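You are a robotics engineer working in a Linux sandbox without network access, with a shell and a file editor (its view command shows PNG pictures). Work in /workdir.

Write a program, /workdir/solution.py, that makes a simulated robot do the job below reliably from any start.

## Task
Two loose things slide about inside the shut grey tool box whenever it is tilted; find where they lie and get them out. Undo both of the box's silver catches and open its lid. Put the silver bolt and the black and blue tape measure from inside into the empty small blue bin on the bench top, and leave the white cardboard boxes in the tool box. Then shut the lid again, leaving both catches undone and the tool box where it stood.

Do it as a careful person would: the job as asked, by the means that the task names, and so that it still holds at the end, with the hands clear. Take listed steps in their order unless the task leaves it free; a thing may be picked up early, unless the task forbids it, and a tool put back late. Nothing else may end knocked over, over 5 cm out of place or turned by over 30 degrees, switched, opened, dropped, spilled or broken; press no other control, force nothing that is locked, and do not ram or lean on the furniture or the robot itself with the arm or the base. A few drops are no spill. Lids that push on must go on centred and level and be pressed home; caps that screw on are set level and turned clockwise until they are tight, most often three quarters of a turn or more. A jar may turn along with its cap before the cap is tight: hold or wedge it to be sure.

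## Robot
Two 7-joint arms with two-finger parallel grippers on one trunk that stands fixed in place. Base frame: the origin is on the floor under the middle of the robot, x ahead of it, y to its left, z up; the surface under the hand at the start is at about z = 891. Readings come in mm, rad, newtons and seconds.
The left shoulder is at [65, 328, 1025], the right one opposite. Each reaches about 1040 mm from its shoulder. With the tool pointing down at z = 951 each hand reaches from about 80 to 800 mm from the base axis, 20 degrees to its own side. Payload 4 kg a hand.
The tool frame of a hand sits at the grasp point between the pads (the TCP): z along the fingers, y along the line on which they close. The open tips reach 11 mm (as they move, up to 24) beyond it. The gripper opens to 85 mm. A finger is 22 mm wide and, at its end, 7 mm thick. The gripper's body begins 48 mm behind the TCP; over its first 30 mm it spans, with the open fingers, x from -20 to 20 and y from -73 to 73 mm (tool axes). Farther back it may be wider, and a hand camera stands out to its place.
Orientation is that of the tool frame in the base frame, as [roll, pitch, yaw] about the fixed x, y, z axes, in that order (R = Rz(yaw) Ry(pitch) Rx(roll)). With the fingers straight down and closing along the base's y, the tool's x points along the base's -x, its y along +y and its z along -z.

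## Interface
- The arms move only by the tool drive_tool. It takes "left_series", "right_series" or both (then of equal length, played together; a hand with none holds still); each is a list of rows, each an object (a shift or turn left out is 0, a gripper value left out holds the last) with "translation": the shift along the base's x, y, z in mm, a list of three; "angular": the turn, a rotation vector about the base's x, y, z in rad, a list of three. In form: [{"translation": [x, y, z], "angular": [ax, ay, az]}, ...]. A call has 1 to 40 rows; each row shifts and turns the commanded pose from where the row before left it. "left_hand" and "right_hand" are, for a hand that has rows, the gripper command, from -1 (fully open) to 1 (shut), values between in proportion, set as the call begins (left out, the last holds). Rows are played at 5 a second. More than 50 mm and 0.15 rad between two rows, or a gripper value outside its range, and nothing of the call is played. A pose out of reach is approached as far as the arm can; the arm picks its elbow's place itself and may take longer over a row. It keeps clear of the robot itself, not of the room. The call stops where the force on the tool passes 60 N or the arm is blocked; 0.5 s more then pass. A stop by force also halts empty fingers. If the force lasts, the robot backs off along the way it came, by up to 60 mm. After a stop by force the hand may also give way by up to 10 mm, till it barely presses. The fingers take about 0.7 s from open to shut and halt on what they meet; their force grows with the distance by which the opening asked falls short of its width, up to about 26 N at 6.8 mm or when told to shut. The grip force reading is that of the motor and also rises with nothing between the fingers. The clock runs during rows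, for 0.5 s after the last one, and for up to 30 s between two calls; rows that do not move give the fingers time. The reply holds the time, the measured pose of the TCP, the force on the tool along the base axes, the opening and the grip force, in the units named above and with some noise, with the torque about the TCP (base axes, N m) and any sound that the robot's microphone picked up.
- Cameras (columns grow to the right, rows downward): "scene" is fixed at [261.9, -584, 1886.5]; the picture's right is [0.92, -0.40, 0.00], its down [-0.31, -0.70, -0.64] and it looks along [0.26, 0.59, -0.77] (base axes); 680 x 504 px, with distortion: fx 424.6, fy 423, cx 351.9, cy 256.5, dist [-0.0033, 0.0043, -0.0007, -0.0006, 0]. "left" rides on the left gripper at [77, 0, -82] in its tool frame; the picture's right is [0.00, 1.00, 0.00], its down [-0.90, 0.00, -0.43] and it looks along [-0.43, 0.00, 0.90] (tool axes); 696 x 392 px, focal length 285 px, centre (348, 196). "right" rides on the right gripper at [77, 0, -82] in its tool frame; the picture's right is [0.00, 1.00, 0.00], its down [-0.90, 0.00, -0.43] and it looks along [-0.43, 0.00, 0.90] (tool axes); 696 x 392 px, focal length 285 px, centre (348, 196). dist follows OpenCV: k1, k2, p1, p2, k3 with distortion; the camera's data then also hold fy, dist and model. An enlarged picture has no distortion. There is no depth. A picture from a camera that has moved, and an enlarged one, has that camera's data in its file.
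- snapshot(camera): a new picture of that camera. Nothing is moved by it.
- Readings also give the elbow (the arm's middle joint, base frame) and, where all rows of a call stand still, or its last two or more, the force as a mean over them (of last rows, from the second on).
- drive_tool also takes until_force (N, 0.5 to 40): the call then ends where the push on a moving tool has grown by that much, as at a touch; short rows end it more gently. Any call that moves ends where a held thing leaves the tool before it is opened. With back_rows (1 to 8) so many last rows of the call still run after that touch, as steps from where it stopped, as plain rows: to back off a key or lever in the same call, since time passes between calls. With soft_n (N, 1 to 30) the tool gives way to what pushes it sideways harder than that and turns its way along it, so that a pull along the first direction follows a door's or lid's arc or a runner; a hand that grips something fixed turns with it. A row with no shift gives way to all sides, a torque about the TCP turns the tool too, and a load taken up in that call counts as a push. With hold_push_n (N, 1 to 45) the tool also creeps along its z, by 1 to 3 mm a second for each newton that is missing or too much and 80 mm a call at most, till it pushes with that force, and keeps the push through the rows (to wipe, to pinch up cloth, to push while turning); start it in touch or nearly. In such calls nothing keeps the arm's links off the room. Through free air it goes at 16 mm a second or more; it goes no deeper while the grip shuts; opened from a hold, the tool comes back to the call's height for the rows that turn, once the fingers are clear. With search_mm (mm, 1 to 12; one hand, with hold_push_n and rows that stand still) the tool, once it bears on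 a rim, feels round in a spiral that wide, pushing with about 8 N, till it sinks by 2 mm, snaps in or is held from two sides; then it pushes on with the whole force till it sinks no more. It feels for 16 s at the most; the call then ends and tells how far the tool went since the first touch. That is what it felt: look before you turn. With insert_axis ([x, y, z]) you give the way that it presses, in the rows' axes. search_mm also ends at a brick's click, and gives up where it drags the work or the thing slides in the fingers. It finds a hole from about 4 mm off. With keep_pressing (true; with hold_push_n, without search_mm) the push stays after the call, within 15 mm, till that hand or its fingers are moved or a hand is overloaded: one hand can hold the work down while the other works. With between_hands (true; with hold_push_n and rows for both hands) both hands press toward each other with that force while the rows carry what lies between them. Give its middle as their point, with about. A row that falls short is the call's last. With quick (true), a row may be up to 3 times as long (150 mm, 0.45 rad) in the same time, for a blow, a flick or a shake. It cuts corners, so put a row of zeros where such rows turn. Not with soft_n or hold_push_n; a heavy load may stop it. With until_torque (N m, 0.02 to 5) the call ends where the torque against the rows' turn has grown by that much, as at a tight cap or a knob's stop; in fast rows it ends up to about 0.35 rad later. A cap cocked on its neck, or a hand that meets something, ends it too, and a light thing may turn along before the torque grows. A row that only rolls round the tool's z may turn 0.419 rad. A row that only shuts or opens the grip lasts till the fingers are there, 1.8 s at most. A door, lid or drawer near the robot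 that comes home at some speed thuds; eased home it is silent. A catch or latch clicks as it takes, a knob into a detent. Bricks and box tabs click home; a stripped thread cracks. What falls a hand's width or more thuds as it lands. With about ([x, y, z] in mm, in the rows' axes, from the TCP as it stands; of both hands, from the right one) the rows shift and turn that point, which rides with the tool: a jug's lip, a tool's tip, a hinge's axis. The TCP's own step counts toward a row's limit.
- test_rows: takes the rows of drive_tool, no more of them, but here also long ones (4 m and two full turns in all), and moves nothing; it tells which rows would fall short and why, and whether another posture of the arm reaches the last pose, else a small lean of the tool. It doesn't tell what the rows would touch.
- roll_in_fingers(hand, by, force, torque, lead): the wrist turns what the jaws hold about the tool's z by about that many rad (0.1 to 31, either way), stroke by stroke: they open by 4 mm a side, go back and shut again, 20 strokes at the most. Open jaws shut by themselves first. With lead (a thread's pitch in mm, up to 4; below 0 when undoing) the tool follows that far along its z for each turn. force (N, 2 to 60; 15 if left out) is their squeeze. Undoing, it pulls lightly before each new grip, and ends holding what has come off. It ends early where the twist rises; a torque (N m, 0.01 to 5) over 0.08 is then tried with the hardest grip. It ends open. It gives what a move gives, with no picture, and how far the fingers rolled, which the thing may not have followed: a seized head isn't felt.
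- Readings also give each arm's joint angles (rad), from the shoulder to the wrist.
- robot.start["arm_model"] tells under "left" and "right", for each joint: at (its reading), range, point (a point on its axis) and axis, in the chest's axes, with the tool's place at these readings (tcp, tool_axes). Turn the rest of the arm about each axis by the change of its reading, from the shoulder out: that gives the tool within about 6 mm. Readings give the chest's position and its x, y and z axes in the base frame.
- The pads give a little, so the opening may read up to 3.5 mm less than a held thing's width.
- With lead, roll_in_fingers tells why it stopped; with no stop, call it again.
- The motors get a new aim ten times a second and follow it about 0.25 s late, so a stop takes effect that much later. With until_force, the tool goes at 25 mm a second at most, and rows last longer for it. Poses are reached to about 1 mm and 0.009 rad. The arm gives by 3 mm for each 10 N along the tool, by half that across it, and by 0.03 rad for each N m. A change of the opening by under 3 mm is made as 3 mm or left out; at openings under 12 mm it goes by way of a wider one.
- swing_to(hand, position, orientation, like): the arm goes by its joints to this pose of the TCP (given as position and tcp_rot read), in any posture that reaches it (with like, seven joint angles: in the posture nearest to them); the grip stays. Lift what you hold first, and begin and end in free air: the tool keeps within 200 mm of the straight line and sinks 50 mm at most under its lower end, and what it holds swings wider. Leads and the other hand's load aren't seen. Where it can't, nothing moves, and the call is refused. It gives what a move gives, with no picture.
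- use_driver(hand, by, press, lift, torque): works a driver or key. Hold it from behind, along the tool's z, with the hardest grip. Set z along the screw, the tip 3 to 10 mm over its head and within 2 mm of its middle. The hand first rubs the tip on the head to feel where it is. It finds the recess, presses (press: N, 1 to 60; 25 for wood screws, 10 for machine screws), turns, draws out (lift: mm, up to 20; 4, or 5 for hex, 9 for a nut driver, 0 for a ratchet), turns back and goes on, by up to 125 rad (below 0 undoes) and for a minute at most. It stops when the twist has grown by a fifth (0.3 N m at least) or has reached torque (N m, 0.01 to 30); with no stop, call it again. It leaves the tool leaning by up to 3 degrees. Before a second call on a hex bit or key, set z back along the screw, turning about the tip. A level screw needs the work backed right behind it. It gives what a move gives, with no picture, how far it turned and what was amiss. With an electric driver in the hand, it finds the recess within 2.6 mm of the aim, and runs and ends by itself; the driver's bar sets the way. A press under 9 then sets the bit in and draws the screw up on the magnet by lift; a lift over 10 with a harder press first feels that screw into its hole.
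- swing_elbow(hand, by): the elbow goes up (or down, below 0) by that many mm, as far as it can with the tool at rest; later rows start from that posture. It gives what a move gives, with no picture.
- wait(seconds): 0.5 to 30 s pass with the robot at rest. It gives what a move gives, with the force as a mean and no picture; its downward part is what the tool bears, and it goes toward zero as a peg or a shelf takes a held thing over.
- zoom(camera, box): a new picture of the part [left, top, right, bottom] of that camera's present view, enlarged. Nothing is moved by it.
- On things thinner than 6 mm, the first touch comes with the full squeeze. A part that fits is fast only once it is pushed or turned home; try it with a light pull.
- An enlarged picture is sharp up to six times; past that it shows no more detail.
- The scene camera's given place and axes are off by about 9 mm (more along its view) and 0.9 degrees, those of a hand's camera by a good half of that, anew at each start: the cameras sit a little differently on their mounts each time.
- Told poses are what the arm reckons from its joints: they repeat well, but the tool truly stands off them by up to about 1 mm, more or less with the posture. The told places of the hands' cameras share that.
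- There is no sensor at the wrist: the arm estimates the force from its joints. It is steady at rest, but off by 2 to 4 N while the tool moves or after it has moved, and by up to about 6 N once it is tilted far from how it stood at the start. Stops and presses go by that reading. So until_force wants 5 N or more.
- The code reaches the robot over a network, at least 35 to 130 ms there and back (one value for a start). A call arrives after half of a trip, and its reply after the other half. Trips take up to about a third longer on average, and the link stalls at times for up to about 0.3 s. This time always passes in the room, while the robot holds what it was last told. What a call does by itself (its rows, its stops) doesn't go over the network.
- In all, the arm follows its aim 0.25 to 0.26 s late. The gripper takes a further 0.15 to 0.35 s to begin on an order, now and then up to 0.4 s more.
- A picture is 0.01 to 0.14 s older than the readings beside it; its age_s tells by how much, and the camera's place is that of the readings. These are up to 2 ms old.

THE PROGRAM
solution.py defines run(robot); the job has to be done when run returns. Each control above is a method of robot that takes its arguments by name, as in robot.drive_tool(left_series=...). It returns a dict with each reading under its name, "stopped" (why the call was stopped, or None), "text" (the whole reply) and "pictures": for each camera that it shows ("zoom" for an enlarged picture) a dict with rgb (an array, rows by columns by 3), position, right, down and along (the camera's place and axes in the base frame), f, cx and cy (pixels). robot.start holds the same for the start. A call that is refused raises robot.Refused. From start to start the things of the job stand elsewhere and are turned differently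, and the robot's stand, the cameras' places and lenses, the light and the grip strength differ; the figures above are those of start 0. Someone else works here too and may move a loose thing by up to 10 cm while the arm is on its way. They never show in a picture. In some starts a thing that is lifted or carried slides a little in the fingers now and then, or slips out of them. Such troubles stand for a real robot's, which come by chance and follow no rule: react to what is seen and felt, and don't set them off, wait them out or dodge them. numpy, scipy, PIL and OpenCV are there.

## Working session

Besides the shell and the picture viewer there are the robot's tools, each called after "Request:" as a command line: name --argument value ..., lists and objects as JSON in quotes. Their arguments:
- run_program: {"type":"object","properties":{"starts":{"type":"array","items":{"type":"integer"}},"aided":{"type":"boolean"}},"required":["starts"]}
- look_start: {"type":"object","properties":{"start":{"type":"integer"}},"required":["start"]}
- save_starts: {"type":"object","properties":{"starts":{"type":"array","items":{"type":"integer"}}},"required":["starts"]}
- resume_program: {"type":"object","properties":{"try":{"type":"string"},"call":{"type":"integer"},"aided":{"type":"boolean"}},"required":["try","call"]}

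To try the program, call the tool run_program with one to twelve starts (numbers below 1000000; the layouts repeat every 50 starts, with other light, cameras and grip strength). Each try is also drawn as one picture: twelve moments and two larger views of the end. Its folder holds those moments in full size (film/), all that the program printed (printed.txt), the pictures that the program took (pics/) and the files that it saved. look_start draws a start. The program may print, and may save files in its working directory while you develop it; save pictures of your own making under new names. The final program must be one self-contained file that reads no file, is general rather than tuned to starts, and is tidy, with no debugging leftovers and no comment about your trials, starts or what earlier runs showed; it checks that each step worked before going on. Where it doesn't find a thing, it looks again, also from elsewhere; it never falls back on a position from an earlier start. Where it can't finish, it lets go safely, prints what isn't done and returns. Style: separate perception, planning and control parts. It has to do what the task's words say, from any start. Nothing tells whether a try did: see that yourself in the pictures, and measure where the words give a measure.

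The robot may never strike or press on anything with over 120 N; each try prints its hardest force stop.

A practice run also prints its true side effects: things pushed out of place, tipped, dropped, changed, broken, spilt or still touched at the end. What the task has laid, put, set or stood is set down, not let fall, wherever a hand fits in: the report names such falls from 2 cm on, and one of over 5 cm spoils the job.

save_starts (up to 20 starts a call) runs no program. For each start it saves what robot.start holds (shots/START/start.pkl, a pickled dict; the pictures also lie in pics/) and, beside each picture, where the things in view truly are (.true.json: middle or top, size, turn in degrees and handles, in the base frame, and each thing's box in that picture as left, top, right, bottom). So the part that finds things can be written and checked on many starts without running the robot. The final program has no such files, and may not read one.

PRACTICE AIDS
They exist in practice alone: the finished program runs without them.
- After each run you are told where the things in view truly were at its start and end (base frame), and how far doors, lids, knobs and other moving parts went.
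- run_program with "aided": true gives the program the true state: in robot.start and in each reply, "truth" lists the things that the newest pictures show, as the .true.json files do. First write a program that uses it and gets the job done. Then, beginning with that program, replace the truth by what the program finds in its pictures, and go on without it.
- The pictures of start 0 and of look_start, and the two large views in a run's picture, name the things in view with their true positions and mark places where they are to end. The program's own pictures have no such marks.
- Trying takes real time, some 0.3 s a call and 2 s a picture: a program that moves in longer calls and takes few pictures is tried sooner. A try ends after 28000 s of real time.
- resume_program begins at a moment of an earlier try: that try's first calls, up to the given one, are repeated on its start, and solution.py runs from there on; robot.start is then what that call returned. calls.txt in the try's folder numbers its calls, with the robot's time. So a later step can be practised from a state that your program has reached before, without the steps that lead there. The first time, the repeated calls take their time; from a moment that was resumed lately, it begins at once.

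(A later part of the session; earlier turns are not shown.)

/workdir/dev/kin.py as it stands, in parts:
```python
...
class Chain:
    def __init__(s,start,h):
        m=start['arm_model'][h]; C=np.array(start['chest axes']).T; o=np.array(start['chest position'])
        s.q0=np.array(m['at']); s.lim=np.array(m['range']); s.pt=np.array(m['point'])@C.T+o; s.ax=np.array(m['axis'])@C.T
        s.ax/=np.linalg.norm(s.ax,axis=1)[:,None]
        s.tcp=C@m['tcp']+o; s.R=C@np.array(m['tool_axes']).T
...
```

View /workdir/m.png

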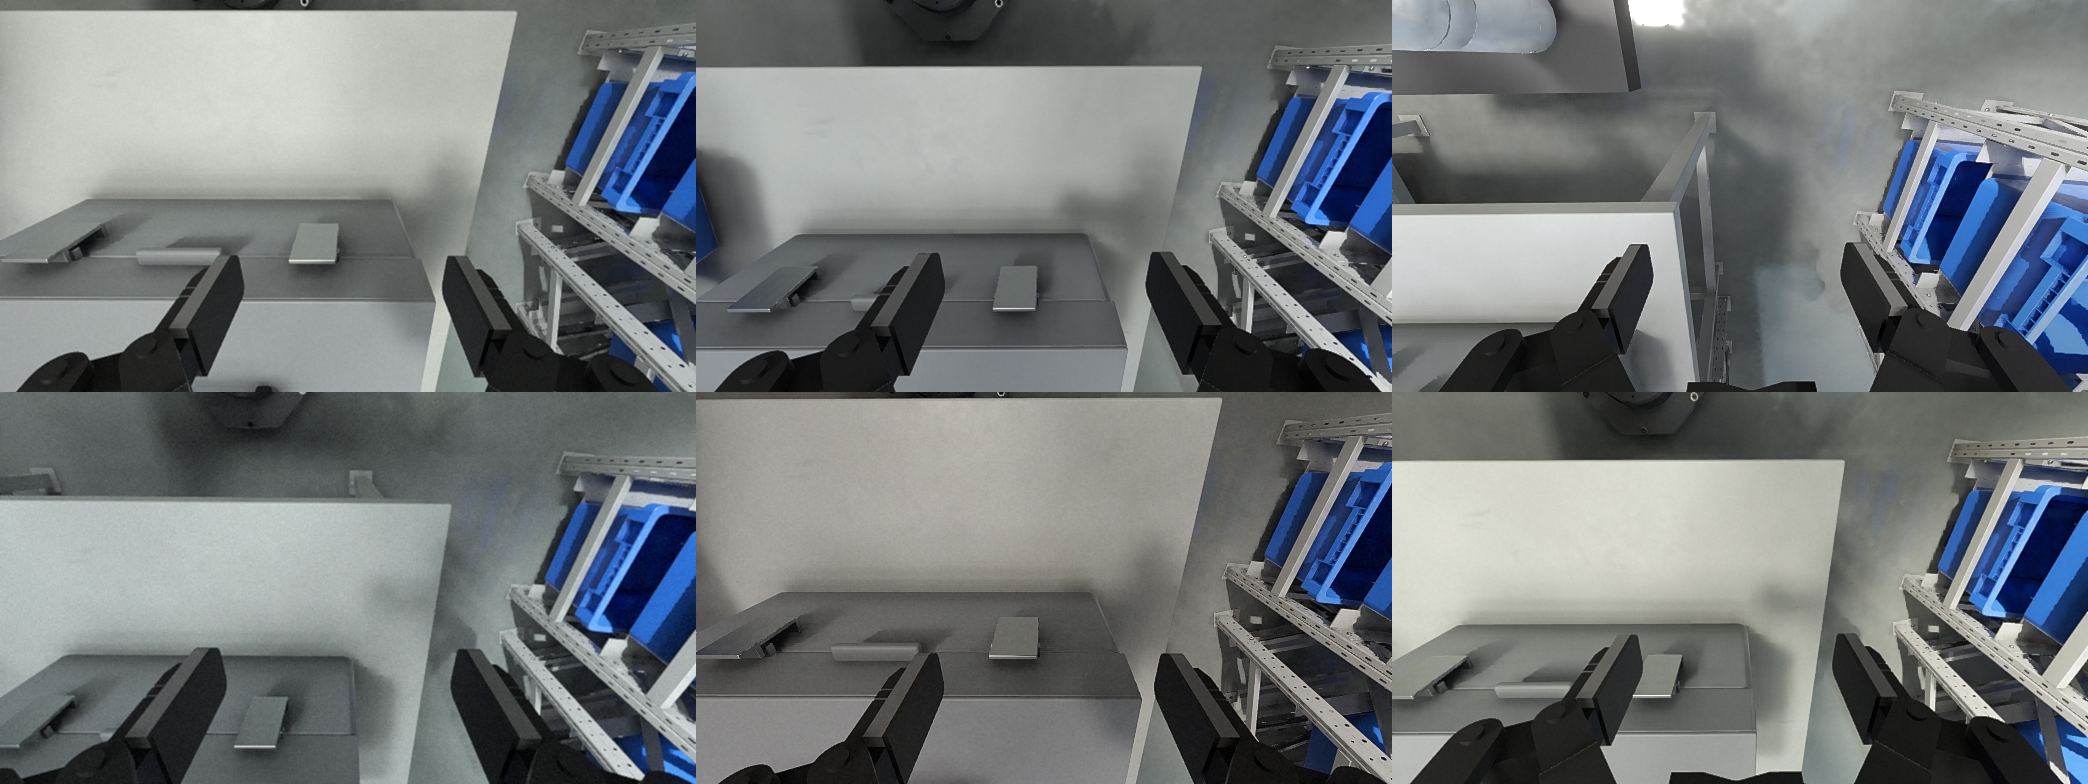

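```bash
mkdir -p /workdir/src; cd /workdir; cat > src/a_geometry.py <<'E'
"""Empty the bolt and the tape measure from the tool box into the small blue bin.

The file has four parts: geometry (frames and the shapes of the things), perception (pictures
to poses), planning (poses to paths) and control (paths to calls of the robot, and the job).
Lengths are in mm and angles in degrees, unless a name says otherwise. Poses are 4 x 4 matrices.
"""
import itertools
from dataclasses import dataclass, field

import cv2
import numpy as np
from scipy import ndimage, optimize
from scipy.spatial.transform import Rotation


# ======================================================================================
# Geometry
# ======================================================================================

X, Y, Z = np.eye(3)


def shift(x=0.0, y=0.0, z=0.0):
    pose = np.eye(4)
    pose[:3, 3] = x, y, z
    return pose


def spin(rotation_vector):
    pose = np.eye(4)
    pose[:3, :3] = cv2.Rodrigues(np.asarray(rotation_vector, float))[0]
    return pose


def turn(axis, angle):
    return spin(axis * np.radians(angle))


def planar(x, y, heading, z=0.0):
    return shift(x, y, z) @ turn(Z, heading)


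def about(point, rotation):
    """The given rotation, made about a point."""
    return shift(*point) @ rotation @ shift(*-np.asarray(point))


def inverse(pose):
    return np.linalg.inv(pose)


def apply(pose, points):
    return np.asarray(points, float) @ pose[:3, :3].T + pose[:3, 3]


def place_of(pose):
    return pose[:3, 3]


def heading_of(pose):
    return np.degrees(np.arctan2(pose[1, 0], pose[0, 0]))


def unit(vector):
    return vector / np.linalg.norm(vector, axis=-1, keepdims=True)


def step_between(a, b):
    """The shift and the rotation vector (rad), in base axes, that lead from pose a to pose b."""
    return place_of(b) - place_of(a), Rotation.from_matrix(b[:3, :3] @ a[:3, :3].T).as_rotvec()


def apart(a, b):
    """The distance and the angle between two poses."""
    move, rotation = step_between(a, b)
    return np.linalg.norm(move), np.degrees(np.linalg.norm(rotation))


def subdivide(poses, step, angle):
    """The poses after the first one, with enough poses in between to keep the steps small."""
    path = []
    for a, b in zip(poses, poses[1:]):
        move, rotation = step_between(a, b)
        count = int(np.ceil(max(1.0, *np.divide(apart(a, b), (step, angle))) - 1e-6))
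        for part in np.arange(1, count + 1) / count:
            path.append(shift(*move * part) @ about(place_of(a), spin(rotation * part)) @ a)
    return path


@dataclass
class Block:
    """A cuboid: the pose of its middle and its half sizes."""
    pose: np.ndarray
    half: np.ndarray

    @classmethod
    def spanning(cls, frame, xs, ys, zs):
        spans = np.array([xs, ys, zs], float)
        return cls(frame @ shift(*spans.mean(axis=1)), np.ptp(spans, axis=1) / 2)

    def corners(self, margin=0.0):
        return apply(self.pose, (self.half + margin) * list(itertools.product((-1, 1), repeat=3)))

    def distance(self, points):
        """Signed distance of the points from the surface."""
        excess = np.abs((points - place_of(self.pose)) @ self.pose[:3, :3]) - self.half
        outside = np.linalg.norm(np.maximum(excess, 0), axis=-1)
        return outside + np.minimum(excess.max(axis=-1), 0)

    def hides(self, eye, points):
        """Whether the block lies between the eye and each of the points."""
        start = (eye - place_of(self.pose)) @ self.pose[:3, :3]
        rays = (points - eye) @ self.pose[:3, :3] + 1e-9
        a, b = (-self.half - start) / rays, (self.half - start) / rays
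        enters, leaves = np.minimum(a, b).max(axis=-1), np.maximum(a, b).min(axis=-1)
        return (np.maximum(enters, 0) < np.minimum(leaves, 1) - 0.002)


BENCH_TOP = 891.0


@dataclass
class ToolBox:
    """The tool box. Its frame is under its middle, on the bench: x to the hinge, y to the left."""
    frame: np.ndarray
    lid_angle: float = 0.0

    DEPTH, WIDTH = 105.0, 200.0          # half sizes
    FLOOR, RIM, TOP = 4.0, 124.0, 169.0
    WALL = 3.0
    HINGE = (107.0, 0.0, 124.0)
    HANDLE = ((-9.0, 9.0), (-71.0, 71.0), (194.0, 208.0))
    TAB_WIDTH, TAB_GRIP = 70.0, (-119.0, 0.0, 132.0)
    LID_OPEN = 101.0
    CATCH_SIDES = {"left": 110.0, "right": -110.0}
    CATCH_WIDTH, CATCH_PIVOT, CATCH_GRIP = 36.0, (-106.0, 0.0, 94.0), (-118.5, 0.0, 140.0)
    CATCH_PLATE = ((-120.0, -117.0), (-18.0, 18.0), (89.0, 145.0))
    CATCH_OPEN = 78.0

    def lid_frame(self, angle):
        """The frame of the box, as the lid has carried it along."""
        return self.frame @ about(self.HINGE, turn(Y, angle))

    def catch_frame(self, side, angle):
        swing = about(self.CATCH_PIVOT, turn(Y, -angle))
        return self.frame @ shift(y=self.CATCH_SIDES[side]) @ swing

    def walls(self):
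        depth, width, height = self.DEPTH, self.WIDTH, (0, self.RIM)
        return [Block.spanning(self.frame, *spans, height) for s in (-1, 1) for spans in (
            ((s * depth, s * (depth - self.WALL)), (-width, width)),
            ((-depth, depth), (s * width, s * (width - self.WALL))))]

    def lid(self):
        frame = self.lid_frame(self.lid_angle)
        outline = (-self.DEPTH, self.DEPTH), (-self.WIDTH, self.WIDTH)
        return [Block.spanning(frame, *outline, (self.RIM, self.TOP)),
                Block.spanning(frame, *self.HANDLE)]

    def blocks(self):
        """The room that the box takes, with all the room in which its catches swing."""
        catches = [Block.spanning(self.catch_frame(side, 0), (-160, -105), (-18, 18), (80, 145))
                   for side in self.CATCH_SIDES]
        return self.walls() + self.lid() + catches

    def holds(self, point):
        x, y, _ = np.abs(apply(inverse(self.frame), point))
        return x < self.DEPTH and y < self.WIDTH


@dataclass
class Bin:
    """The small blue bin. Its frame is under its middle, on the bench, with y along it."""
    frame: np.ndarray

    DEPTH, WIDTH = 100.0, 150.0          # half sizes of the rim
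    HEIGHT, FLOOR = 150.0, 6.0
    LIP, TAPER = 13.0, 4.8

    def blocks(self):
        walls = []
        for heading in (0, 90, 180, 270):
            out, along = (self.WIDTH, self.DEPTH) if heading % 180 else (self.DEPTH, self.WIDTH)
            frame = self.frame @ turn(Z, heading) @ shift(out, 0, self.HEIGHT) @ turn(Y, self.TAPER)
            walls.append(Block.spanning(frame, (-self.LIP, 0), (-along, along), (-self.HEIGHT, 0)))
        return walls

    def holds(self, point):
        x, y, _ = np.abs(apply(inverse(self.frame), point))
        return x < self.DEPTH - self.LIP and y < self.WIDTH - self.LIP


@dataclass
class Crate:
    """The large blue bin, which is only in the way. Its frame is like that of the small one."""
    frame: np.ndarray

    DEPTH, WIDTH = 200.0, 300.0
    HEIGHT, LIP = 320.0, 20.0

    def blocks(self):
        return [Block.spanning(self.frame, (-self.DEPTH, self.DEPTH), (-self.WIDTH, self.WIDTH),
                               (0, self.HEIGHT))]


BOLT, TAPE = "bolt", "tape measure"
BOLT_HALF = np.array([29.0, 9.5, 8.5])       # x points to the head
BOLT_SHANK = 10.0
TAPE_UPRIGHT = np.array([36.0, 16.0, 33.5])
TAPE_FLAT = np.array([36.0, 33.5, 16.0])
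CARTON_HALF = np.array([36.0, 56.0, 26.0])


@dataclass
class World:
    """What is known of the work place. Loose things are blocks, kept under their names."""
    box: ToolBox = None
    bin: Bin = None
    crate: Crate = None
    cartons: list = field(default_factory=list)
    things: dict = field(default_factory=dict)

    def obstacles(self, but=None):
        blocks = [block for part in (self.box, self.bin, self.crate) if part
                  for block in part.blocks()]
        return blocks + self.cartons + [b for name, b in self.things.items() if name != but]

    def ground(self, point):
        """The height of the surface under the point."""
        for vessel in (self.box, self.bin):
            if vessel and vessel.holds(point):
                return BENCH_TOP + vessel.FLOOR
        return BENCH_TOP


FULL_GAP = 85.0
PAD_HALF_WIDTH = 11.0
CAMERA_PLACE = np.array([77.0, 0.0, -82.0])


def tip_length(gap):
    """How far the finger tips reach beyond the TCP: they swing forward as they shut."""
    return np.sqrt(57.15 ** 2 - (gap / 2 - 5.5) ** 2) - 32.6


def pointing(heading, pitch, lean=0.0):
    """A tool that points down, its camera toward the heading; pitch lifts the fingers that way."""
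    return turn(Z, heading) @ turn(X, lean) @ turn(Y, -pitch) @ turn(X, 180)


def hand_spheres(gap):
    """The hand as spheres in the tool frame: their centres and their radii."""
    g, tip = gap / 2, tip_length(gap)
    knuckle = np.interp(gap, (10, 45, 85), (57, 61, 63)), np.interp(gap, (10, 45, 85), (-66, -73, -88))
    rods = [((0, -22, -70), (0, 22, -70), 20),               # palm
            ((0, 0, -110), (0, 0, -270), 42),                # wrist
            ((0, -15, -310), (0, 15, -310), 50),
            ((80, 0, -98), (72, 0, -104), 21),               # camera
            ((58, -33, -155), (58, 33, -155), 18),
            ((-45, 0, -100), (-45, 0, -106), 21)]            # plug
    for s, t in itertools.product((-1, 1), repeat=2):
        rods += [((7.5 * t, s * (g + 3.5), tip - 3.5), (7.5 * t, s * (g + 3.5), tip - 38), 3.5),
                 ((2.5 * t, s * (g + 3.5), tip - 3.5), (2.5 * t, s * (g + 3.5), tip - 8), 3.5),
                 ((4 * t, s * (g + 8), tip - 13), (4 * t, s * (g + 8), tip - 40), 6.5),
                 ((10 * t, s * (g + 9), tip - 47), (7 * t, s * (g + 24), tip - 50), 9),
                 ((7 * t, s * (g + 24), tip - 50), (7 * t, s * knuckle[0], knuckle[1]), 8),
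                 ((12 * t, s * (g + 8), tip - 47), (12 * t, 13 * s, -78), 8)]
    centres, radii = [], []
    for a, b, radius in rods:
        count = int(np.linalg.norm(np.subtract(a, b)) / (1.4 * radius)) + 2
        centres.append(np.linspace(a, b, count))
        radii += [radius] * count
    return np.concatenate(centres), np.array(radii, float)
E
cat > src/c_planning.py <<'E'


# ======================================================================================
# Planning
# ======================================================================================

class Reach:
    """What one arm reaches with its elbow up, and with which joint angles (rad)."""

    STRETCH, FOLD = 0.975, 270.0
    WRIST_BEND = (0.12, 1.96)
    WRIST_ROLL = 2.5

    def __init__(self, start, hand):
        model = start["arm_model"][hand]
        points = np.array(model["point"])
        self.shoulder = np.array([*points[0, :2], points[1, 2]]) + start["chest position"]
        self.upper_arm = np.linalg.norm(points[3] - points[1])
        self.forearm = np.linalg.norm(points[5] - points[3])
        self.tool = np.linalg.norm(model["tcp"] - points[5])
        self.sense = -np.sign(model["axis"][0][2])

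    def stretch(self, pose):
        """The distance from the shoulder to the wrist, as a share of the straight arm."""
        wrist = apply(pose, (0, 0, -self.tool))
        return np.linalg.norm(wrist - self.shoulder) / (self.upper_arm + self.forearm)

    def posture(self, pose):
        a, b = self.upper_arm, self.forearm
        wrist = apply(pose, (0, 0, -self.tool)) - self.shoulder
        span = np.clip(np.linalg.norm(wrist), a - b + 1, a + b - 1)
        azimuth = np.arctan2(wrist[1], wrist[0])
        shoulder = np.arccos(unit(wrist)[2]) - np.arccos((a * a + span * span - b * b) / (2 * a * span))
        elbow = np.arccos((span * span - a * a - b * b) / (2 * a * b))
        rest = (spin(Z * azimuth) @ spin(Y * (shoulder + elbow)))[:3, :3].T @ pose[:3, :3]
        return np.array([-self.sense * azimuth, shoulder, 0.0, elbow,
                         self.sense * np.arctan2(rest[1, 2], rest[0, 2]),
                         np.arccos(np.clip(rest[2, 2], -1, 1)),
                         self.sense * np.arctan2(-rest[2, 1], rest[2, 0])])

    def strained(self, pose):
        return self.stretch(pose) > self.STRETCH or self.posture(pose)[5] > self.WRIST_BEND[1]

    def reaches(self, pose):
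        if not self.FOLD / (self.upper_arm + self.forearm) < self.stretch(pose) <= self.STRETCH:
            return False
        joints = self.posture(pose)
        return (self.WRIST_BEND[0] < joints[5] <= self.WRIST_BEND[1]
                and np.abs(joints[[0, 4, 6]]).max() < self.WRIST_ROLL)

    def eased(self, pose, pivot=None):
        """The pose, leant about the pivot toward the shoulder just as far as the arm needs."""
        if not self.strained(pose):
            return pose
        pivot = place_of(pose) if pivot is None else pivot
        outward = unit(pivot - self.shoulder)
        axis = unit(np.cross(pose[:3, 2], outward))
        low, high = 0.0, np.degrees(np.arccos(pose[:3, 2] @ outward))
        for _ in range(9):
            middle = (low + high) / 2
            if self.strained(about(pivot, turn(axis, middle)) @ pose):
                low = middle
            else:
                high = middle
        return about(pivot, turn(axis, high)) @ pose

    def heading_to(self, point):
        return np.degrees(np.arctan2(*(point - self.shoulder)[1::-1]))

    def perch(self, heading):
        """A pose high above the bench and close to the shoulder, facing the given way."""
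        return shift(*self.shoulder) @ turn(Z, heading) @ shift(340, 0, 300) @ pointing(0, 40)

    def viewpoint(self, target, distance, heading, pitch):
        """A pose in which the camera sees the target, above the finger tips in its picture."""
        sight = apply(turn(Y, -14), (0, 0, distance))
        pose = shift(*target) @ pointing(heading, pitch) @ shift(*-(CAMERA_PLACE + sight))
        return self.eased(pose, target)


def clearance(spheres, poses, obstacles):
    """The least distance between the obstacles and the spheres, carried through the poses."""
    centres, radii = spheres
    points = np.stack([apply(pose, centres) for pose in poses])
    return min((block.distance(points) - radii).min() for block in obstacles)


def lowest(spheres, pose):
    centres, radii = spheres
    return (apply(pose, centres)[:, 2] - radii).min()


def laden(spheres, load):
    """The spheres of a hand together with the block (in the tool frame) that it carries."""
    grid = np.array(list(itertools.product((-1, -0.5, 0, 0.5, 1), (-1, 0, 1), (-1, 0))))
    centres = apply(load.pose, grid * (load.half - 6))
    return np.concatenate([spheres[0], centres]), np.r_[spheres[1], np.full(len(centres), 6.0)]


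def plan_route(reach, start, goal, spheres, obstacles):
    """A clear path: up, across (if need be by a bend toward the shoulder) and down. Or None."""
    margin = min(12.0, clearance(spheres, [start, goal], obstacles) - 2.0)
    travel = BENCH_TOP + Bin.HEIGHT + 25
    for level, bend in itertools.product((travel, travel + 60, travel + 130), (0, 80, 160)):
        ends = [shift(z=max(0.0, level - lowest(spheres, pose))) @ pose for pose in (start, goal)]
        across = [ends[0]] + subdivide(ends, 30, 6)
        inward = unit((reach.shoulder - place_of(across[len(across) // 2])) * (1, 1, 0))
        across = [reach.eased(shift(*inward * bend * np.sin(phase)) @ pose)
                  for pose, phase in zip(across, np.linspace(0, np.pi, len(across)))]
        up = [reach.eased(pose) for pose in subdivide([start, ends[0]], 30, 6)[:-1]]
        down = [reach.eased(pose) for pose in subdivide([ends[1], goal], 30, 6)[:-1]]
        path = up + across + down + [goal]
        roomy = min(20.0, clearance(spheres, [across[0], across[-1]], obstacles) - 2.0)
        if (all(map(reach.reaches, path[1:])) and clearance(spheres, across, obstacles) > roomy
                and clearance(spheres, path, obstacles) > margin):
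            return path
    return None


def pinch_pose(box, point, width, pitch, outward=0.0):
    """The pose in which the ends of the pads hold a part on the front of the box by its sides."""
    tool = pointing(heading_of(box.frame), pitch)
    return shift(*point) @ tool @ shift(-outward, 0, 6.0 - tip_length(width))


def plan_catch(box, side, start):
    """The arc of a hand that pinches the top of a catch, clear of its keeper, and folds it down."""
    angles = np.linspace(start, box.CATCH_OPEN, 17)
    return [pinch_pose(box, apply(box.catch_frame(side, angle), box.CATCH_GRIP),
                       box.CATCH_WIDTH, 24 + angle / 12, outward=5.0) for angle in angles]


def plan_lid(reach, box, end):
    """The arc of a hand that pinches the tab of the lid, which turns between the pads. Or None."""
    angles = np.linspace(box.lid_angle, end, int(abs(end - box.lid_angle) / 3) + 2)
    for low, high in itertools.product((38, 30, 46), (38, 46, 54, 62)):
        arc = [pinch_pose(box, apply(box.lid_frame(angle), box.TAB_GRIP), box.TAB_WIDTH,
                          np.interp(angle, (0, box.LID_OPEN), (low, high))) for angle in angles]
        if all(map(reach.reaches, arc + [backed_off(arc[0]), backed_off(arc[-1])])):
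            return arc
    return None


def backed_off(pose):
    return pose @ shift(z=-45)


@dataclass
class Grasp:
    """A way to hold a thing: the pose, the gap to come in with and the width between the pads."""
    pose: np.ndarray
    opening: float
    width: float
    load: Block                              # the thing in the tool frame, once it is held
    cost: float


def holds_for(name, thing):
    """Ways to hold the thing: turn from its axis, offset along it, width, height of the tips,
    and a cost. The bolt is light, and turns into line when the pads shut on it askew."""
    length, width, height = 2 * thing.half
    if name == BOLT:
        across = [(askew, offset, BOLT_SHANK, 1.5, abs(askew) / 2 + abs(offset - 3) / 2)
                  for askew in (0, -20, 20, -40, 40) for offset in (3, -9)]
        return across + [(90, 0, length, 1.5, 35)]
    tips = max(3.0, height / 2 - 16)
    return [(0, 0, width, tips, 0), (90, 0, length, tips, 25)]


def plan_grasps(reach, name, thing, obstacles):
    """Grasps of the thing that the arm reaches and that leave room for the hand, best first."""
    grasps = []
    ground = place_of(thing.pose)[2] - thing.half[2]
    for askew, offset, width, tips, cost in holds_for(name, thing):
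        spot = shift(*apply(thing.pose, (offset, 0, 0))[:2], ground + tips + 5)
        lined_up = about(place_of(spot), turn(Z, askew if askew < 90 else 0)) @ thing.pose
        shut = hand_spheres(width)
        for spare, flip in itertools.product((32, 16), (0, 180)):
            opening = min(FULL_GAP, width + spare + (0.6 * abs(askew) if askew < 90 else 0))
            wide = hand_spheres(opening)
            for pitch, lean in itertools.product((0, 10, 20, 30, -10, -20), (0, -10, 10, -20, 20)):
                tool = pointing(heading_of(thing.pose) + askew + flip, pitch, lean)
                pose = spot @ tool @ shift(z=-tip_length(width))
                sink = min(lowest(shut, pose), lowest(wide, pose)) - ground - tips
                pose = pose @ shift(z=sink / -pose[2, 2])
                if not reach.reaches(pose):
                    continue
                room = clearance(wide, [pose], obstacles)
                if room > 2:
                    total = (cost + abs(pitch) / 5 + abs(lean) + (32 - spare) / 2
                             + 2 * max(0, 10 - room) + 2 * abs(reach.posture(pose)[6]))
                    load = Block(inverse(pose) @ lined_up, thing.half)
                    grasps.append(Grasp(pose, opening, width, load, total))
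        if len(grasps) >= 8:
            break
    return sorted(grasps, key=lambda grasp: grasp.cost)


def release_gap(grasp):
    return min(FULL_GAP, grasp.width + 16)


def plan_set_down(reach, grasp, spots, obstacles):
    """The best pose in which to set the held thing down on one of the spots, or None."""
    spheres = laden(hand_spheres(release_gap(grasp)), grasp.load)
    best, best_cost = None, np.inf
    for tip, (spot, spot_cost) in itertools.product((0, -8, 8), spots):
        rest = spot @ inverse(grasp.load.pose)
        pose = about(place_of(spot), turn(rest[:3, 1], tip)) @ rest
        pose = shift(z=place_of(spot)[2] - lowest(spheres, pose)) @ pose
        cost = spot_cost + abs(tip) + 100 * max(0, reach.stretch(pose) - 0.92)
        if cost >= best_cost or not reach.reaches(pose):
            continue
        room = clearance(spheres, [pose], obstacles)
        cost += 2 * max(0, 16 - room) + abs(reach.posture(pose)[6])
        if room > 7 and cost < best_cost:
            way_in = [reach.eased(shift(z=lift) @ pose) for lift in range(30, 181, 30)]
            if clearance(spheres, way_in, obstacles) > 7:
                best, best_cost = pose, cost
    return best


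def spots_in(small_bin):
    """Places on the floor of the bin, with costs that keep the middle free for as long as possible."""
    return [(small_bin.frame @ planar(0, y, heading + askew, small_bin.FLOOR),
             abs(abs(y) - 45) / 10 + abs(askew) / 10)
            for y in (-45, 45, -60, 60, -30, 30, -15, 15, 0, -75, 75)
            for heading in (90, -90) for askew in (0, -20, 20, 90)]


def spots_before(box):
    """Places on the bench in front of the tool box, where a thing can change hands."""
    return [(box.frame @ planar(-215, y, heading), abs(y + 170) / 20)
            for y in (-170, -130, -210, -50, 0) for heading in (90, -90, 0, 180)]


@dataclass
class Transfer:
    hand: str
    grasp: Grasp
    to_bin: bool


def plan_transfer(reaches, world, name, hands):
    """Which of the hands takes the thing, and how: straight to the bin if one of them reaches
    both places, else to the bench, from where the other one takes it on. Or None."""
    obstacles = world.obstacles(but=name)
    grasps = {hand: plan_grasps(reaches[hand], name, world.things[name], obstacles)[:8]
              for hand in hands}
    options = sorted(((grasp, hand) for hand in hands for grasp in grasps[hand]),
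                     key=lambda option: option[0].cost + 6 * hands.index(option[1]))
    easiest = options[0][0].cost if options else 0
    for to_bin, spots in ((True, spots_in(world.bin)), (False, spots_before(world.box))):
        for grasp, hand in options:
            if to_bin and grasp.cost > easiest + 12:
                continue
            goal = plan_set_down(reaches[hand], grasp, spots, obstacles)
            spheres = laden(hand_spheres(grasp.width), grasp.load)
            if goal is not None and plan_route(reaches[hand], grasp.pose, goal, spheres, obstacles):
                return Transfer(hand, grasp, to_bin)
    return None
E
cat > dev/tplan.py <<'E'
import pickle,json,glob,time,sys
exec(open('src/a_geometry.py').read()+open('src/c_planning.py').read())
np.set_printoptions(precision=0,suppress=True)
for s in range(50):
    d=pickle.load(open(f'shots/{s}/start.pkl','rb')); T={}
    for f in glob.glob(f'shots/{s}/pics/*.true.json'):
        for t in json.load(open(f))['things']: T[t['name']]=t
    l=T['tool box lid']; h=np.degrees(np.arctan2(-l['axis'][0],l['axis'][1]))
    box=ToolBox(planar(*l['pivot'][:2],h,891)@shift(-107)); n=T['small storage bin']
    w=World(box,Bin(planar(*n['centre'][:2],n['yaw'],891)))
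    w.cartons=[Block(box.frame@shift(4,-136,30),CARTON_HALF),Block(box.frame@shift(0,136,30),CARTON_HALF)]
    w.things={BOLT:Block(box.frame@planar(0,-50,90,12.5),BOLT_HALF),TAPE:Block(box.frame@planar(0,42,90,37.5),TAPE_UPRIGHT)}
    R={h:Reach(d,h) for h in('left','right')}
    out=[s,[all(map(R['left'].reaches,plan_catch(box,k,0))) for k in('left','right')],plan_lid(R['left'],box,101) is not None]
    box.lid_angle=103; t=time.time()
    for name in(BOLT,TAPE):
      for k in range(3):
        tr=plan_transfer(R,w,name,['left','right'])
        if tr is None: out.append('NONE'); break
        g=plan_set_down(R[tr.hand],tr.grasp,spots_in(w.bin) if tr.to_bin else spots_before(box),w.obstacles(name))
        w.things[name]=Block(g@tr.grasp.load.pose,tr.grasp.load.half)
        out.append(f"{name[:4]}:{tr.hand[0]}{'' if tr.to_bin else '-bench'} c{tr.grasp.cost:.0f} p{np.degrees(np.arccos(-tr.grasp.pose[2,2])):.0f}>{np.degrees(np.arccos(min(1,-g[2,2]))):.0f} y{apply(inverse(w.bin.frame),place_of(w.things[name].pose))[1]:.0f}")
        if tr.to_bin: break
    print(*out,f'{time.time()-t:.1f}s')
E
python3 dev/tplan.py
```

```text
0 [True, True] True bolt:l c7 p20>28 y30 tape:r c8 p30>30 y-60 0.6s
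1 [True, True] True bolt:l c7 p20>28 y-15 tape:l-bench c3 p0>0 y418 tape:r c2 p0>8 y60 0.9s
2 [True, True] True bolt:l c2 p0>0 y-45 tape:l c4 p10>18 y45 0.4s
3 [True, True] True bolt:l c2 p0>0 y45 tape:l c4 p10>18 y-30 0.5s
4 [True, True] True bolt:l c3 p0>0 y45 tape:l c3 p0>8 y-45 0.4s
5 [True, True] True bolt:l c3 p0>0 y45 tape:l c3 p0>0 y-45 0.3s
6 [True, True] True bolt:r c12 p10>13 y-45 tape:r c8 p30>30 y45 0.8s
7 [True, True] True bolt:l c2 p0>0 y45 tape:l c3 p0>8 y-30 0.5s
8 [True, True] True bolt:r c13 p10>10 y-30 tape:r c6 p20>20 y60 0.8s
9 [True, True] True bolt:l c3 p0>0 y45 tape:l c3 p0>0 y-45 0.4s
10 [True, True] True bolt:l c8 p20>28 y0 tape:r c8 p30>30 y75 0.7s
11 [True, True] True bolt:l c3 p0>8 y45 tape:l c5 p10>18 y-30 0.4s
12 [True, True] True bolt:l c2 p0>8 y-30 tape:l c8 p20>28 y45 0.6s
13 [True, True] True bolt:l c3 p0>0 y-45 tape:l c3 p0>8 y30 0.4s
14 [True, True] True bolt:l c3 p0>0 y-45 tape:l c3 p0>8 y30 0.4s
15 [True, True] True bolt:l c3 p0>0 y45 tape:l c5 p10>18 y-45 0.5s
16 [True, True] True bolt:l c5 p10>18 y-15 tape:l-bench c3 p0>0 y-438 tape:r c1 p0>8 y60 1.0s
17 [True, True] True bolt:l c2 p0>0 y-45 tape:l c3 p0>0 y45 0.3s
18 [True, True] True bolt:l c3 p0>0 y-45 tape:l c3 p0>8 y45 0.4s
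19 [True, True] True bolt:l c2 p0>8 y45 tape:l c8 p20>28 y-45 0.5s
20 [True, True] True bolt:l-bench c1 p0>0 y-257 bolt:r c3 p10>10 y-30 tape:l-bench c1 p0>0 y-257 tape:r c3 p10>18 y45 1.0s
21 [True, True] True bolt:l c2 p0>0 y45 tape:l c4 p10>18 y-30 0.4s
22 [True, True] True bolt:l c7 p20>28 y15 tape:l-bench c3 p0>0 y-410 tape:r c4 p10>18 y-60 1.3s
23 [True, True] True bolt:l c3 p0>8 y-30 tape:l c8 p20>28 y45 0.7s
24 [True, True] True bolt:l c3 p0>0 y-45 tape:l c3 p0>8 y30 0.4s
25 [True, True] True bolt:l c3 p0>0 y45 tape:l c3 p0>8 y-30 0.4s
26 [True, True] True bolt:l c3 p0>0 y45 tape:l c5 p10>18 y-30 0.4s
27 [True, False] True bolt:l c3 p0>0 y45 tape:l c3 p0>0 y-45 0.5s
28 [True, True] True bolt:l c2 p0>0 y-45 tape:l c5 p10>18 y45 0.5s
29 [True, True] True bolt:l-bench c3 p0>0 y-464 bolt:r c2 p0>0 y-45 tape:l-bench c3 p0>0 y-464 tape:r c2 p0>0 y45 0.9s
30 [True, True] True bolt:l c3 p0>0 y-45 tape:l c5 p10>18 y30 0.5s
31 [True, True] True bolt:l c3 p0>0 y45 tape:l c5 p10>18 y-45 0.5s
32 [True, True] True bolt:l c3 p0>0 y45 tape:l c3 p0>8 y-30 0.4s
33 [True, True] True bolt:l c2 p0>8 y-30 tape:l c6 p20>28 y60 0.5s
34 [True, True] True bolt:l c3 p0>8 y30 tape:l c8 p20>28 y-45 0.7s
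35 [True, True] True bolt:l c3 p0>0 y-45 tape:l c3 p0>8 y45 0.4s
36 [True, True] True bolt:l c3 p0>0 y45 tape:l c3 p0>0 y-45 0.3s
37 [True, True] True bolt:l c7 p20>28 y15 tape:r c4 p10>18 y-60 0.8s
38 [True, True] True bolt:l c2 p0>0 y45 tape:l c3 p0>0 y-45 0.3s
39 [True, True] True bolt:r c12 p10>13 y45 tape:r c8 p30>30 y-45 0.8s
40 [True, True] True bolt:l c2 p0>0 y-45 tape:l c3 p0>8 y30 0.4s
41 [True, True] True bolt:l c3 p0>8 y-30 tape:l c8 p20>28 y45 0.6s
42 [True, True] True bolt:l c7 p20>28 y15 tape:r c8 p30>30 y-75 0.6s
43 [True, True] True bolt:l c2 p0>8 y-45 tape:r c7 p10>10 y45 1.4s
44 [True, True] True bolt:l c3 p0>0 y45 tape:l c3 p0>8 y-45 0.4s
45 [True, True] True bolt:l c5 p10>18 y-0 tape:r c6 p20>20 y-75 0.7s
46 [True, True] True bolt:l c2 p0>0 y-45 tape:l c3 p0>8 y30 0.4s
47 [True, True] True bolt:l c3 p0>0 y-45 tape:l c3 p0>0 y45 0.3s
48 [True, True] True bolt:l c5 p10>18 y15 tape:l-bench c3 p0>0 y385 tape:r c2 p0>8 y-60 0.9s
49 [True, True] True bolt:l c3 p0>0 y45 tape:l c5 p10>18 y-45 0.4s
```

```bash
cd /workdir; python3 - <<'E'
import re
s=open('src/c_planning.py').read()
s=s.replace('''def clearance(spheres, poses, obstacles):
    """The least distance between the obstacles and the spheres, carried through the poses."""
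    centres, radii = spheres
    points = np.stack([apply(pose, centres) for pose in poses])
    return min((block.distance(points) - radii).min() for block in obstacles)
''','''def clearances(spheres, poses, obstacles):
    """The least distance between each obstacle and the spheres, carried through the poses."""
    centres, radii = spheres
    points = np.stack([apply(pose, centres) for pose in poses])
    return np.array([(block.distance(points) - radii).min() for block in obstacles])


def keeps_clear(spheres, path, obstacles, margin):
    """Whether the path keeps the margin from each obstacle, or as much of it as its ends do."""
    wanted = np.minimum(margin, clearances(spheres, [path[0], path[-1]], obstacles) - 3.0)
    return np.all(clearances(spheres, path, obstacles) > wanted)
''')
s=s.replace("    margin = min(12.0, clearance(spheres, [start, goal], obstacles) - 2.0)\n","")
s=s.replace('''        roomy = min(20.0, clearance(spheres, [across[0], across[-1]], obstacles) - 2.0)
        if (all(map(reach.reaches, path[1:])) and clearance(spheres, across, obstacles) > roomy
                and clearance(spheres, path, obstacles) > margin):
''','''        if (all(map(reach.reaches, path[1:])) and keeps_clear(spheres, across, obstacles, 18.0)
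                and keeps_clear(spheres, [start] + path, obstacles, 7.0)):
''')
s=re.sub(r'clearance\((\w+, [\w\[\]]+, obstacles)\)',r'clearances(\1).min()',s)
s=s.replace('''def plan_catch(box, side, start):
    """The arc of a hand that pinches the top of a catch, clear of its keeper, and folds it down."""
    angles = np.linspace(start, box.CATCH_OPEN, 17)
    return [pinch_pose(box, apply(box.catch_frame(side, angle), box.CATCH_GRIP),
                       box.CATCH_WIDTH, 24 + angle / 12, outward=5.0) for angle in angles]
''','''def plan_catch(reach, box, side, start):
    """The arc of a hand that pinches a catch above its keeper and folds it down. Or None."""
    angles = np.linspace(start, box.CATCH_OPEN, 17)
    for pitch in (24, 16, 32, 8):
        arc = [pinch_pose(box, apply(box.catch_frame(side, angle), box.CATCH_GRIP),
                          box.CATCH_WIDTH, pitch + angle / 12, outward=5.0) for angle in angles]
        if reaches_arc(reach, arc):
            return arc
    return None
''')
s=s.replace("if all(map(reach.reaches, arc + [backed_off(arc[0]), backed_off(arc[-1])])):","if reaches_arc(reach, arc):")
s=s.replace('''    return pose @ shift(z=-45)
''','''    return pose @ shift(z=-45)


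def reaches_arc(reach, arc):
    return all(map(reach.reaches, [backed_off(arc[0])] + arc + [backed_off(arc[-1])]))
''')
s=s.replace('''    def perch(self, heading):
        """A pose high above the bench and close to the shoulder, facing the given way."""
        return shift(*self.shoulder) @ turn(Z, heading) @ shift(340, 0, 300) @ pointing(0, 40)
''','''    def perch(self, heading):
        """A pose high above the bench and close to the shoulder, facing the given way."""
        return shift(*self.shoulder) @ turn(Z, heading) @ shift(340, 0, 320) @ pointing(0, 36)

    def parking(self):
        """The perch that leaves most room to the other arm."""
        return self.perch(np.copysign(65, self.shoulder[1]))
''')
open('src/c_planning.py','w').write(s)
E
sed -i "s/all(map(R\['left'\].reaches,plan_catch(box,k,0)))/plan_catch(R['left'],box,k,0) is not None/" dev/tplan.py; python3 dev/tplan.py | grep "False\|NONE\|bench"
cat > src/d_control.py <<'E'


# ======================================================================================
# Control
# ======================================================================================

class Trouble(Exception):
    """A step did not work."""


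class Arm:
    """One arm with its gripper. It keeps the commanded pose, from which the rows count."""

    def __init__(self, robot, hand):
        self.robot, self.hand = robot, hand
        self.reach = Reach(robot.start, hand)
        self._read(robot.start)
        self.aim = self.pose

    def _read(self, reply):
        self.pose = shift(*reply[f"{self.hand}_position"])
        self.pose[:3, :3] = Rotation.from_euler("xyz", reply[f"{self.hand}_tcp_rot"]).as_matrix()
        self.gap = reply[f"{self.hand}_finger_gap"]
        self.joints = np.array(reply[f"{self.hand}_joint angles"])
        return reply

    def _rows(self, path):
        steps = map(step_between, [self.aim] + path, path)
        return [{"translation": move.tolist(), "angular": rotation.tolist()}
                for move, rotation in steps]

    def _drive(self, rows, **options):
        return self._read(self.robot.drive_tool(**{f"{self.hand}_series": rows}, **options))

    def follow(self, path, step=32.0, **options):
        """Moves through the poses; tells whether the tool got to the last one."""
        path = subdivide([self.aim] + path, step, 7.0)
        for first in range(0, len(path), 39):
            part = path[first:first + 39]
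            reply = self._drive(self._rows(part) + [{}], **options)
            distance, angle = apart(self.pose, part[-1])
            if reply["stopped"] or distance > 7 or angle > 3:
                self.aim = self.pose
                return False
            self.aim = part[-1]
        return True

    def settle(self, pose):
        """Takes out what is left between the measured and the wanted pose, in free air."""
        if apart(self.pose, pose)[0] > 1.2:
            self._drive([{}, {}])
            self.aim = self.pose
            self.follow([pose])

    def can_follow(self, path):
        rows = self._rows(path[::-(len(path) // 40 + 1)][::-1])
        reply = self.robot.test_rows(**{f"{self.hand}_series": rows})
        return f"{self.hand} hand would fall short" not in reply

    def swing(self, pose):
        """Goes to the pose by the joints, into the posture with the elbow up; tells if it could."""
        angles = Rotation.from_matrix(pose[:3, :3]).as_euler("xyz")
        try:
            self._read(self.robot.swing_to(hand=self.hand, position=place_of(pose).tolist(),
                                           orientation=angles.tolist(),
                                           like=self.reach.posture(pose).tolist()))
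        except self.robot.Refused:
            return False
        self.aim = self.pose
        return apart(self.pose, pose)[0] < 10

    def set_gap(self, gap):
        self._drive([{}], **{f"{self.hand}_hand": float(np.clip(1 - 2 * gap / FULL_GAP, -1, 1))})


class Job:
    """The steps of the job. Each one looks before it acts and checks what it has done."""

    TRIES = 4

    def __init__(self, robot):
        self.robot = robot
        self.arms = {hand: Arm(robot, hand) for hand in ("left", "right")}
        self.mounts = {camera: Mount() for camera in ("scene", "left", "right")}
        self.world = World()
        self.main = self.arms["left"]

    def steps(self):
        return [("find the tool box and the bin", self.survey),
                ("undo the left catch", lambda: self.undo_catch("left")),
                ("undo the right catch", lambda: self.undo_catch("right")),
                ("open the lid", lambda: self.swing_lid(ToolBox.LID_OPEN)),
                ("put the bolt into the bin", lambda: self.bring(BOLT)),
                ("put the tape measure into the bin", lambda: self.bring(TAPE)),
                ("shut the lid", lambda: self.swing_lid(0.0))]

    def look(self, camera):
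        reply = self.robot.snapshot(camera=camera)
        arm = self.arms.get(camera)
        view = View(reply["pictures"][camera], self.mounts[camera], arm and arm.pose, arm and arm.gap)
        stub_update(self.world, reply)
        return view

    def route(self, arm, goal, spheres=None, but=None):
        path = plan_route(arm.reach, arm.aim, goal, spheres or hand_spheres(arm.gap),
                          self.world.obstacles(but))
        if path is None:
            raise Trouble(f"there is no clear way for the {arm.hand} hand")
        return path

    def travel(self, arm, goal, then=()):
        """Takes the empty hand to the goal, in a posture from which it can go on as given."""
        path = self.route(arm, goal)
        if not arm.can_follow(path + list(then)):
            top = int(np.argmax([round(pose[2, 3] / 20) for pose in path]))
            if arm.follow(path[:top + 1]):
                path = path[top:]
            arm.swing(arm.aim)
        if not arm.follow(path):
            raise Trouble(f"the {arm.hand} hand did not get to where it was sent")
        arm.settle(goal)

    def look_at(self, arm, target, distance, heading=None, pitch=14.0):
        heading = arm.reach.heading_to(target) if heading is None else heading
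        self.travel(arm, arm.reach.viewpoint(target, distance, heading, pitch))
        return self.look(arm.hand)

    def make_room_for(self, arm):
        for other in self.arms.values():
            if other is not arm and apart(other.pose, other.reach.parking())[0] > 20:
                self.travel(other, other.reach.parking())

    def survey(self):
        for arm in self.arms.values():
            arm.follow([shift(z=110) @ arm.aim])
            if not arm.swing(arm.reach.perch(0)):
                raise Trouble("swing")
        for camera in self.mounts:
            self.look(camera)
        box = self.world.box
        middle = apply(box.frame, (-20, 0, box.TOP))
        self.look_at(self.arms["right"], apply(self.world.bin.frame, (0, 0, 150)), 330, pitch=20)
        self.make_room_for(self.main)
        h = heading_of(box.frame)
        self.look_at(self.main, middle, 300, h - 75, 14)
        self.look_at(self.main, middle, 320, h, 40)

    def undo_catch(self, side):
        arm, box = self.main, self.world.box
        arc = plan_catch(arm.reach, box, side, 0)
        self.travel(arm, backed_off(arc[0]), arc)
        self.look(arm.hand)
        arm.set_gap(58)
        arc = plan_catch(arm.reach, box, side, 0)
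        arm.follow([backed_off(arc[0]), arc[0]], until_force=10)
        arm.set_gap(box.CATCH_WIDTH - 4.5)
        arm.follow(arc[1:])
        arm.set_gap(58)
        arm.follow([backed_off(arc[-1])])
        self.look(arm.hand)

    def swing_lid(self, end):
        arm, box = self.main, self.world.box
        self.make_room_for(arm)
        arm.set_gap(FULL_GAP)
        self.look_at(arm, apply(box.frame, (-60 if end else 30, 0, 130)), 270, heading_of(box.frame), 36)
        arc = plan_lid(arm.reach, box, end)
        self.travel(arm, backed_off(arc[0]), arc)
        self.look(arm.hand)
        arc = plan_lid(arm.reach, box, end)
        arm.follow([backed_off(arc[0]), arc[0]], until_force=10)
        arm.set_gap(box.TAB_WIDTH - 4.5)
        arm.follow(arc[1:])
        arm.set_gap(FULL_GAP)
        arm.follow([backed_off(arc[-1])])
        self.look(arm.hand)
        self.look_at(arm, apply(box.frame, (30 if end else -60, 0, 130)), 270, heading_of(box.frame), 36)
        self.look("scene")

    def bring(self, name):
        world = self.world
        self.make_room_for(self.main)
        self.look_at(self.main, apply(world.box.frame, (0, 0, 0)), 290, heading_of(world.box.frame))
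        arm = self.main
        for _ in range(5):
            if world.bin.holds(place_of(world.things[name].pose)):
                return
            hands = sorted(self.arms, key=lambda hand: self.arms[hand] is not self.main)
            transfer = plan_transfer({h: a.reach for h, a in self.arms.items()}, world, name, hands)
            if transfer is None:
                raise Trouble(f"no hand can get at the {name}")
            arm, grasp = self.arms[transfer.hand], transfer.grasp
            self.make_room_for(arm)
            before = world.things[name].pose
            arm.set_gap(FULL_GAP)
            self.look_at(arm, place_of(before), 270, heading_of(grasp.pose))
            if apart(before, world.things[name].pose)[0] > 4:
                continue
            arm.set_gap(grasp.opening)
            self.travel(arm, arm.reach.eased(shift(z=75) @ grasp.pose), [grasp.pose])
            self.look(arm.hand)
            if apart(before, world.things[name].pose)[0] > 4:
                continue
            arm.follow([grasp.pose], until_force=8)
            self.look(arm.hand)
            arm.set_gap(0)
            if arm.gap < 5:
                arm.set_gap(grasp.opening)
                arm.follow([arm.reach.eased(shift(z=120) @ grasp.pose)])
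                self.look(arm.hand)
                continue
            spheres = laden(hand_spheres(grasp.width), grasp.load)
            for _ in range(3):
                spots = spots_in(world.bin) if transfer.to_bin else spots_before(world.box)
                goal = plan_set_down(arm.reach, grasp, spots, world.obstacles(name))
                above = arm.reach.eased(shift(z=165) @ goal)
                before = world.bin.frame
                ok = arm.follow(self.route(arm, above, spheres, name))
                self.look(arm.hand)
                self.look("scene")
                if not ok or apart(before, world.bin.frame)[0] < 5:
                    break
            if ok:
                arm.follow([arm.reach.eased(shift(z=z) @ goal) for z in (135, 105, 75, 45, 15, -2)], until_force=8)
                self.look(arm.hand)
            arm.set_gap(release_gap(grasp))
            self.look_at(arm, place_of(world.things[name].pose), 290, heading_of(goal))


def run(robot):
    job = Job(robot)
    for name, step in job.steps():
        note(name)
        step()
E
cat > dev/stub.py <<'E'

class Mount: pass
class View:
    def __init__(s,*a): pass
def stub_update(w,rep):
    T={t['name']:t for t in rep['truth']}
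    if 'tool box lid' in T:
        l=T['tool box lid']; h=np.degrees(np.arctan2(-l['axis'][0],l['axis'][1]))
        f=planar(*l['pivot'][:2],h,891)@shift(-107)
        if w.box is None: w.box=ToolBox(f)
        w.box.frame=f; w.box.lid_angle=l['now']
    if 'small storage bin' in T:
        n=T['small storage bin']; w.bin=Bin(planar(*n['centre'][:2],n['yaw'],891))
    c=[Block(planar(*t['centre'][:2],t['yaw']+90,t['centre'][2]),CARTON_HALF) for k,t in T.items() if k.startswith('box of')]
    if len(c)==2: w.cartons=c
    if BOLT in T: t=T[BOLT]; w.things[BOLT]=Block(planar(*t['centre'][:2],t['yaw']+180,t['foot_top_z'][0]+8.5),BOLT_HALF)
    if TAPE in T:
        t=T[TAPE]; hf=TAPE_UPRIGHT if np.ptp(t['foot_top_z'])>50 else TAPE_FLAT
        w.things[TAPE]=Block(planar(*t['centre'][:2],t['yaw']+180,t['foot_top_z'][0]+hf[2]),hf)
    if w.box and not w.crate: w.crate=Crate(w.box.frame@planar(270,-560,90))
E
cat > dev/shim.py <<'E'


# ---------------- development shim: logs calls and keeps pictures ----------------
import pickle as _pk, sys as _sys, time as _time
_LOG = [None]
def note(*a):
    if _LOG[0] is None: _LOG[0] = open('log.txt', 'w')
    print(*a, file=_LOG[0], flush=True)
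class _Spy:
    def __init__(s, r):
        s.r = r; s.start = r.start; s.Refused = r.Refused; s.last = dict(r.start); s.n = 0; s.rec = []
        s.rec.append(('start', {}, r.start, ''))
    def __getattr__(s, name):
        def call(**k):
            f = _sys._getframe(1); st = []
            while f and f.f_code.co_name != 'run':
                if not f.f_code.co_name.startswith(('_', '<')): st.append(f.f_code.co_name)
                f = f.f_back
            where = '/'.join(st[::-1]); s.n += 1
            try: rep = getattr(s.r, name)(**k)
            except s.r.Refused as e:
                note(s.n, where, name, 'REFUSED', e); raise
            s.last.update({a: b for a, b in rep.items() if a not in ('pictures', 'truth')})
            h = k.get('hand') or ('left' if 'left_series' in k else 'right' if 'right_series' in k else None)
            if name in ('snapshot', 'zoom'):
                s.rec.append((name, k, {**s.last, **rep, 'n': s.n}, where))
                note(s.n, where, k, [(t['name'][:9], t['centre'], t.get('yaw'), t.get('tilt')) for t in rep.get('truth', []) if t['name'] in ('bolt', 'tape measure', 'small storage bin')] or '')
            elif name == 'test_rows':
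                if 'every row' not in rep['text']: note(s.n, where, rep['text'][:250])
            elif h:
                extra = [l for l in rep['text'].split('\n') if not l.startswith(('left_', 'right_', 'chest', 'clock')) and 'joints allow' not in l]
                note(s.n, where, h[0], 't', rep['clock'], rep[h + '_position'], 'F', rep[h + '_ft_force'], 'gap', rep[h + '_finger_gap'], rep[h + '_finger_force'], 'q', [round(q, 1) for q in rep[h + '_joint angles']], extra or '')
            return rep
        return call
_run = run
def run(robot):
    spy = _Spy(robot)
    try: _run(spy)
    finally: _pk.dump(spy.rec, open('rec.pkl', 'wb'))
E
cat src/a_geometry.py dev/stub.py src/c_planning.py src/d_control.py dev/shim.py > solution.py
```

```text
1 [True, True] True bolt:l c7 p20>28 y-15 tape:l-bench c3 p0>0 y418 tape:r c2 p0>8 y60 0.8s
16 [True, True] True bolt:l c5 p10>18 y-15 tape:l-bench c3 p0>0 y-438 tape:r c1 p0>8 y60 0.9s
20 [True, True] True bolt:l-bench c1 p0>0 y-257 bolt:r c3 p10>10 y-30 tape:l-bench c1 p0>0 y-257 tape:r c3 p10>18 y45 0.9s
22 [True, True] True bolt:l c7 p20>28 y15 tape:l-bench c3 p0>0 y-410 tape:r c4 p10>18 y-60 1.1s
29 [True, True] True bolt:l-bench c3 p0>0 y-464 bolt:r c2 p0>0 y-45 tape:l-bench c3 p0>0 y-464 tape:r c2 p0>0 y45 0.8s
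48 [True, True] True bolt:l c5 p10>18 y15 tape:l-bench c3 p0>0 y385 tape:r c2 p0>8 y-60 0.8s
```

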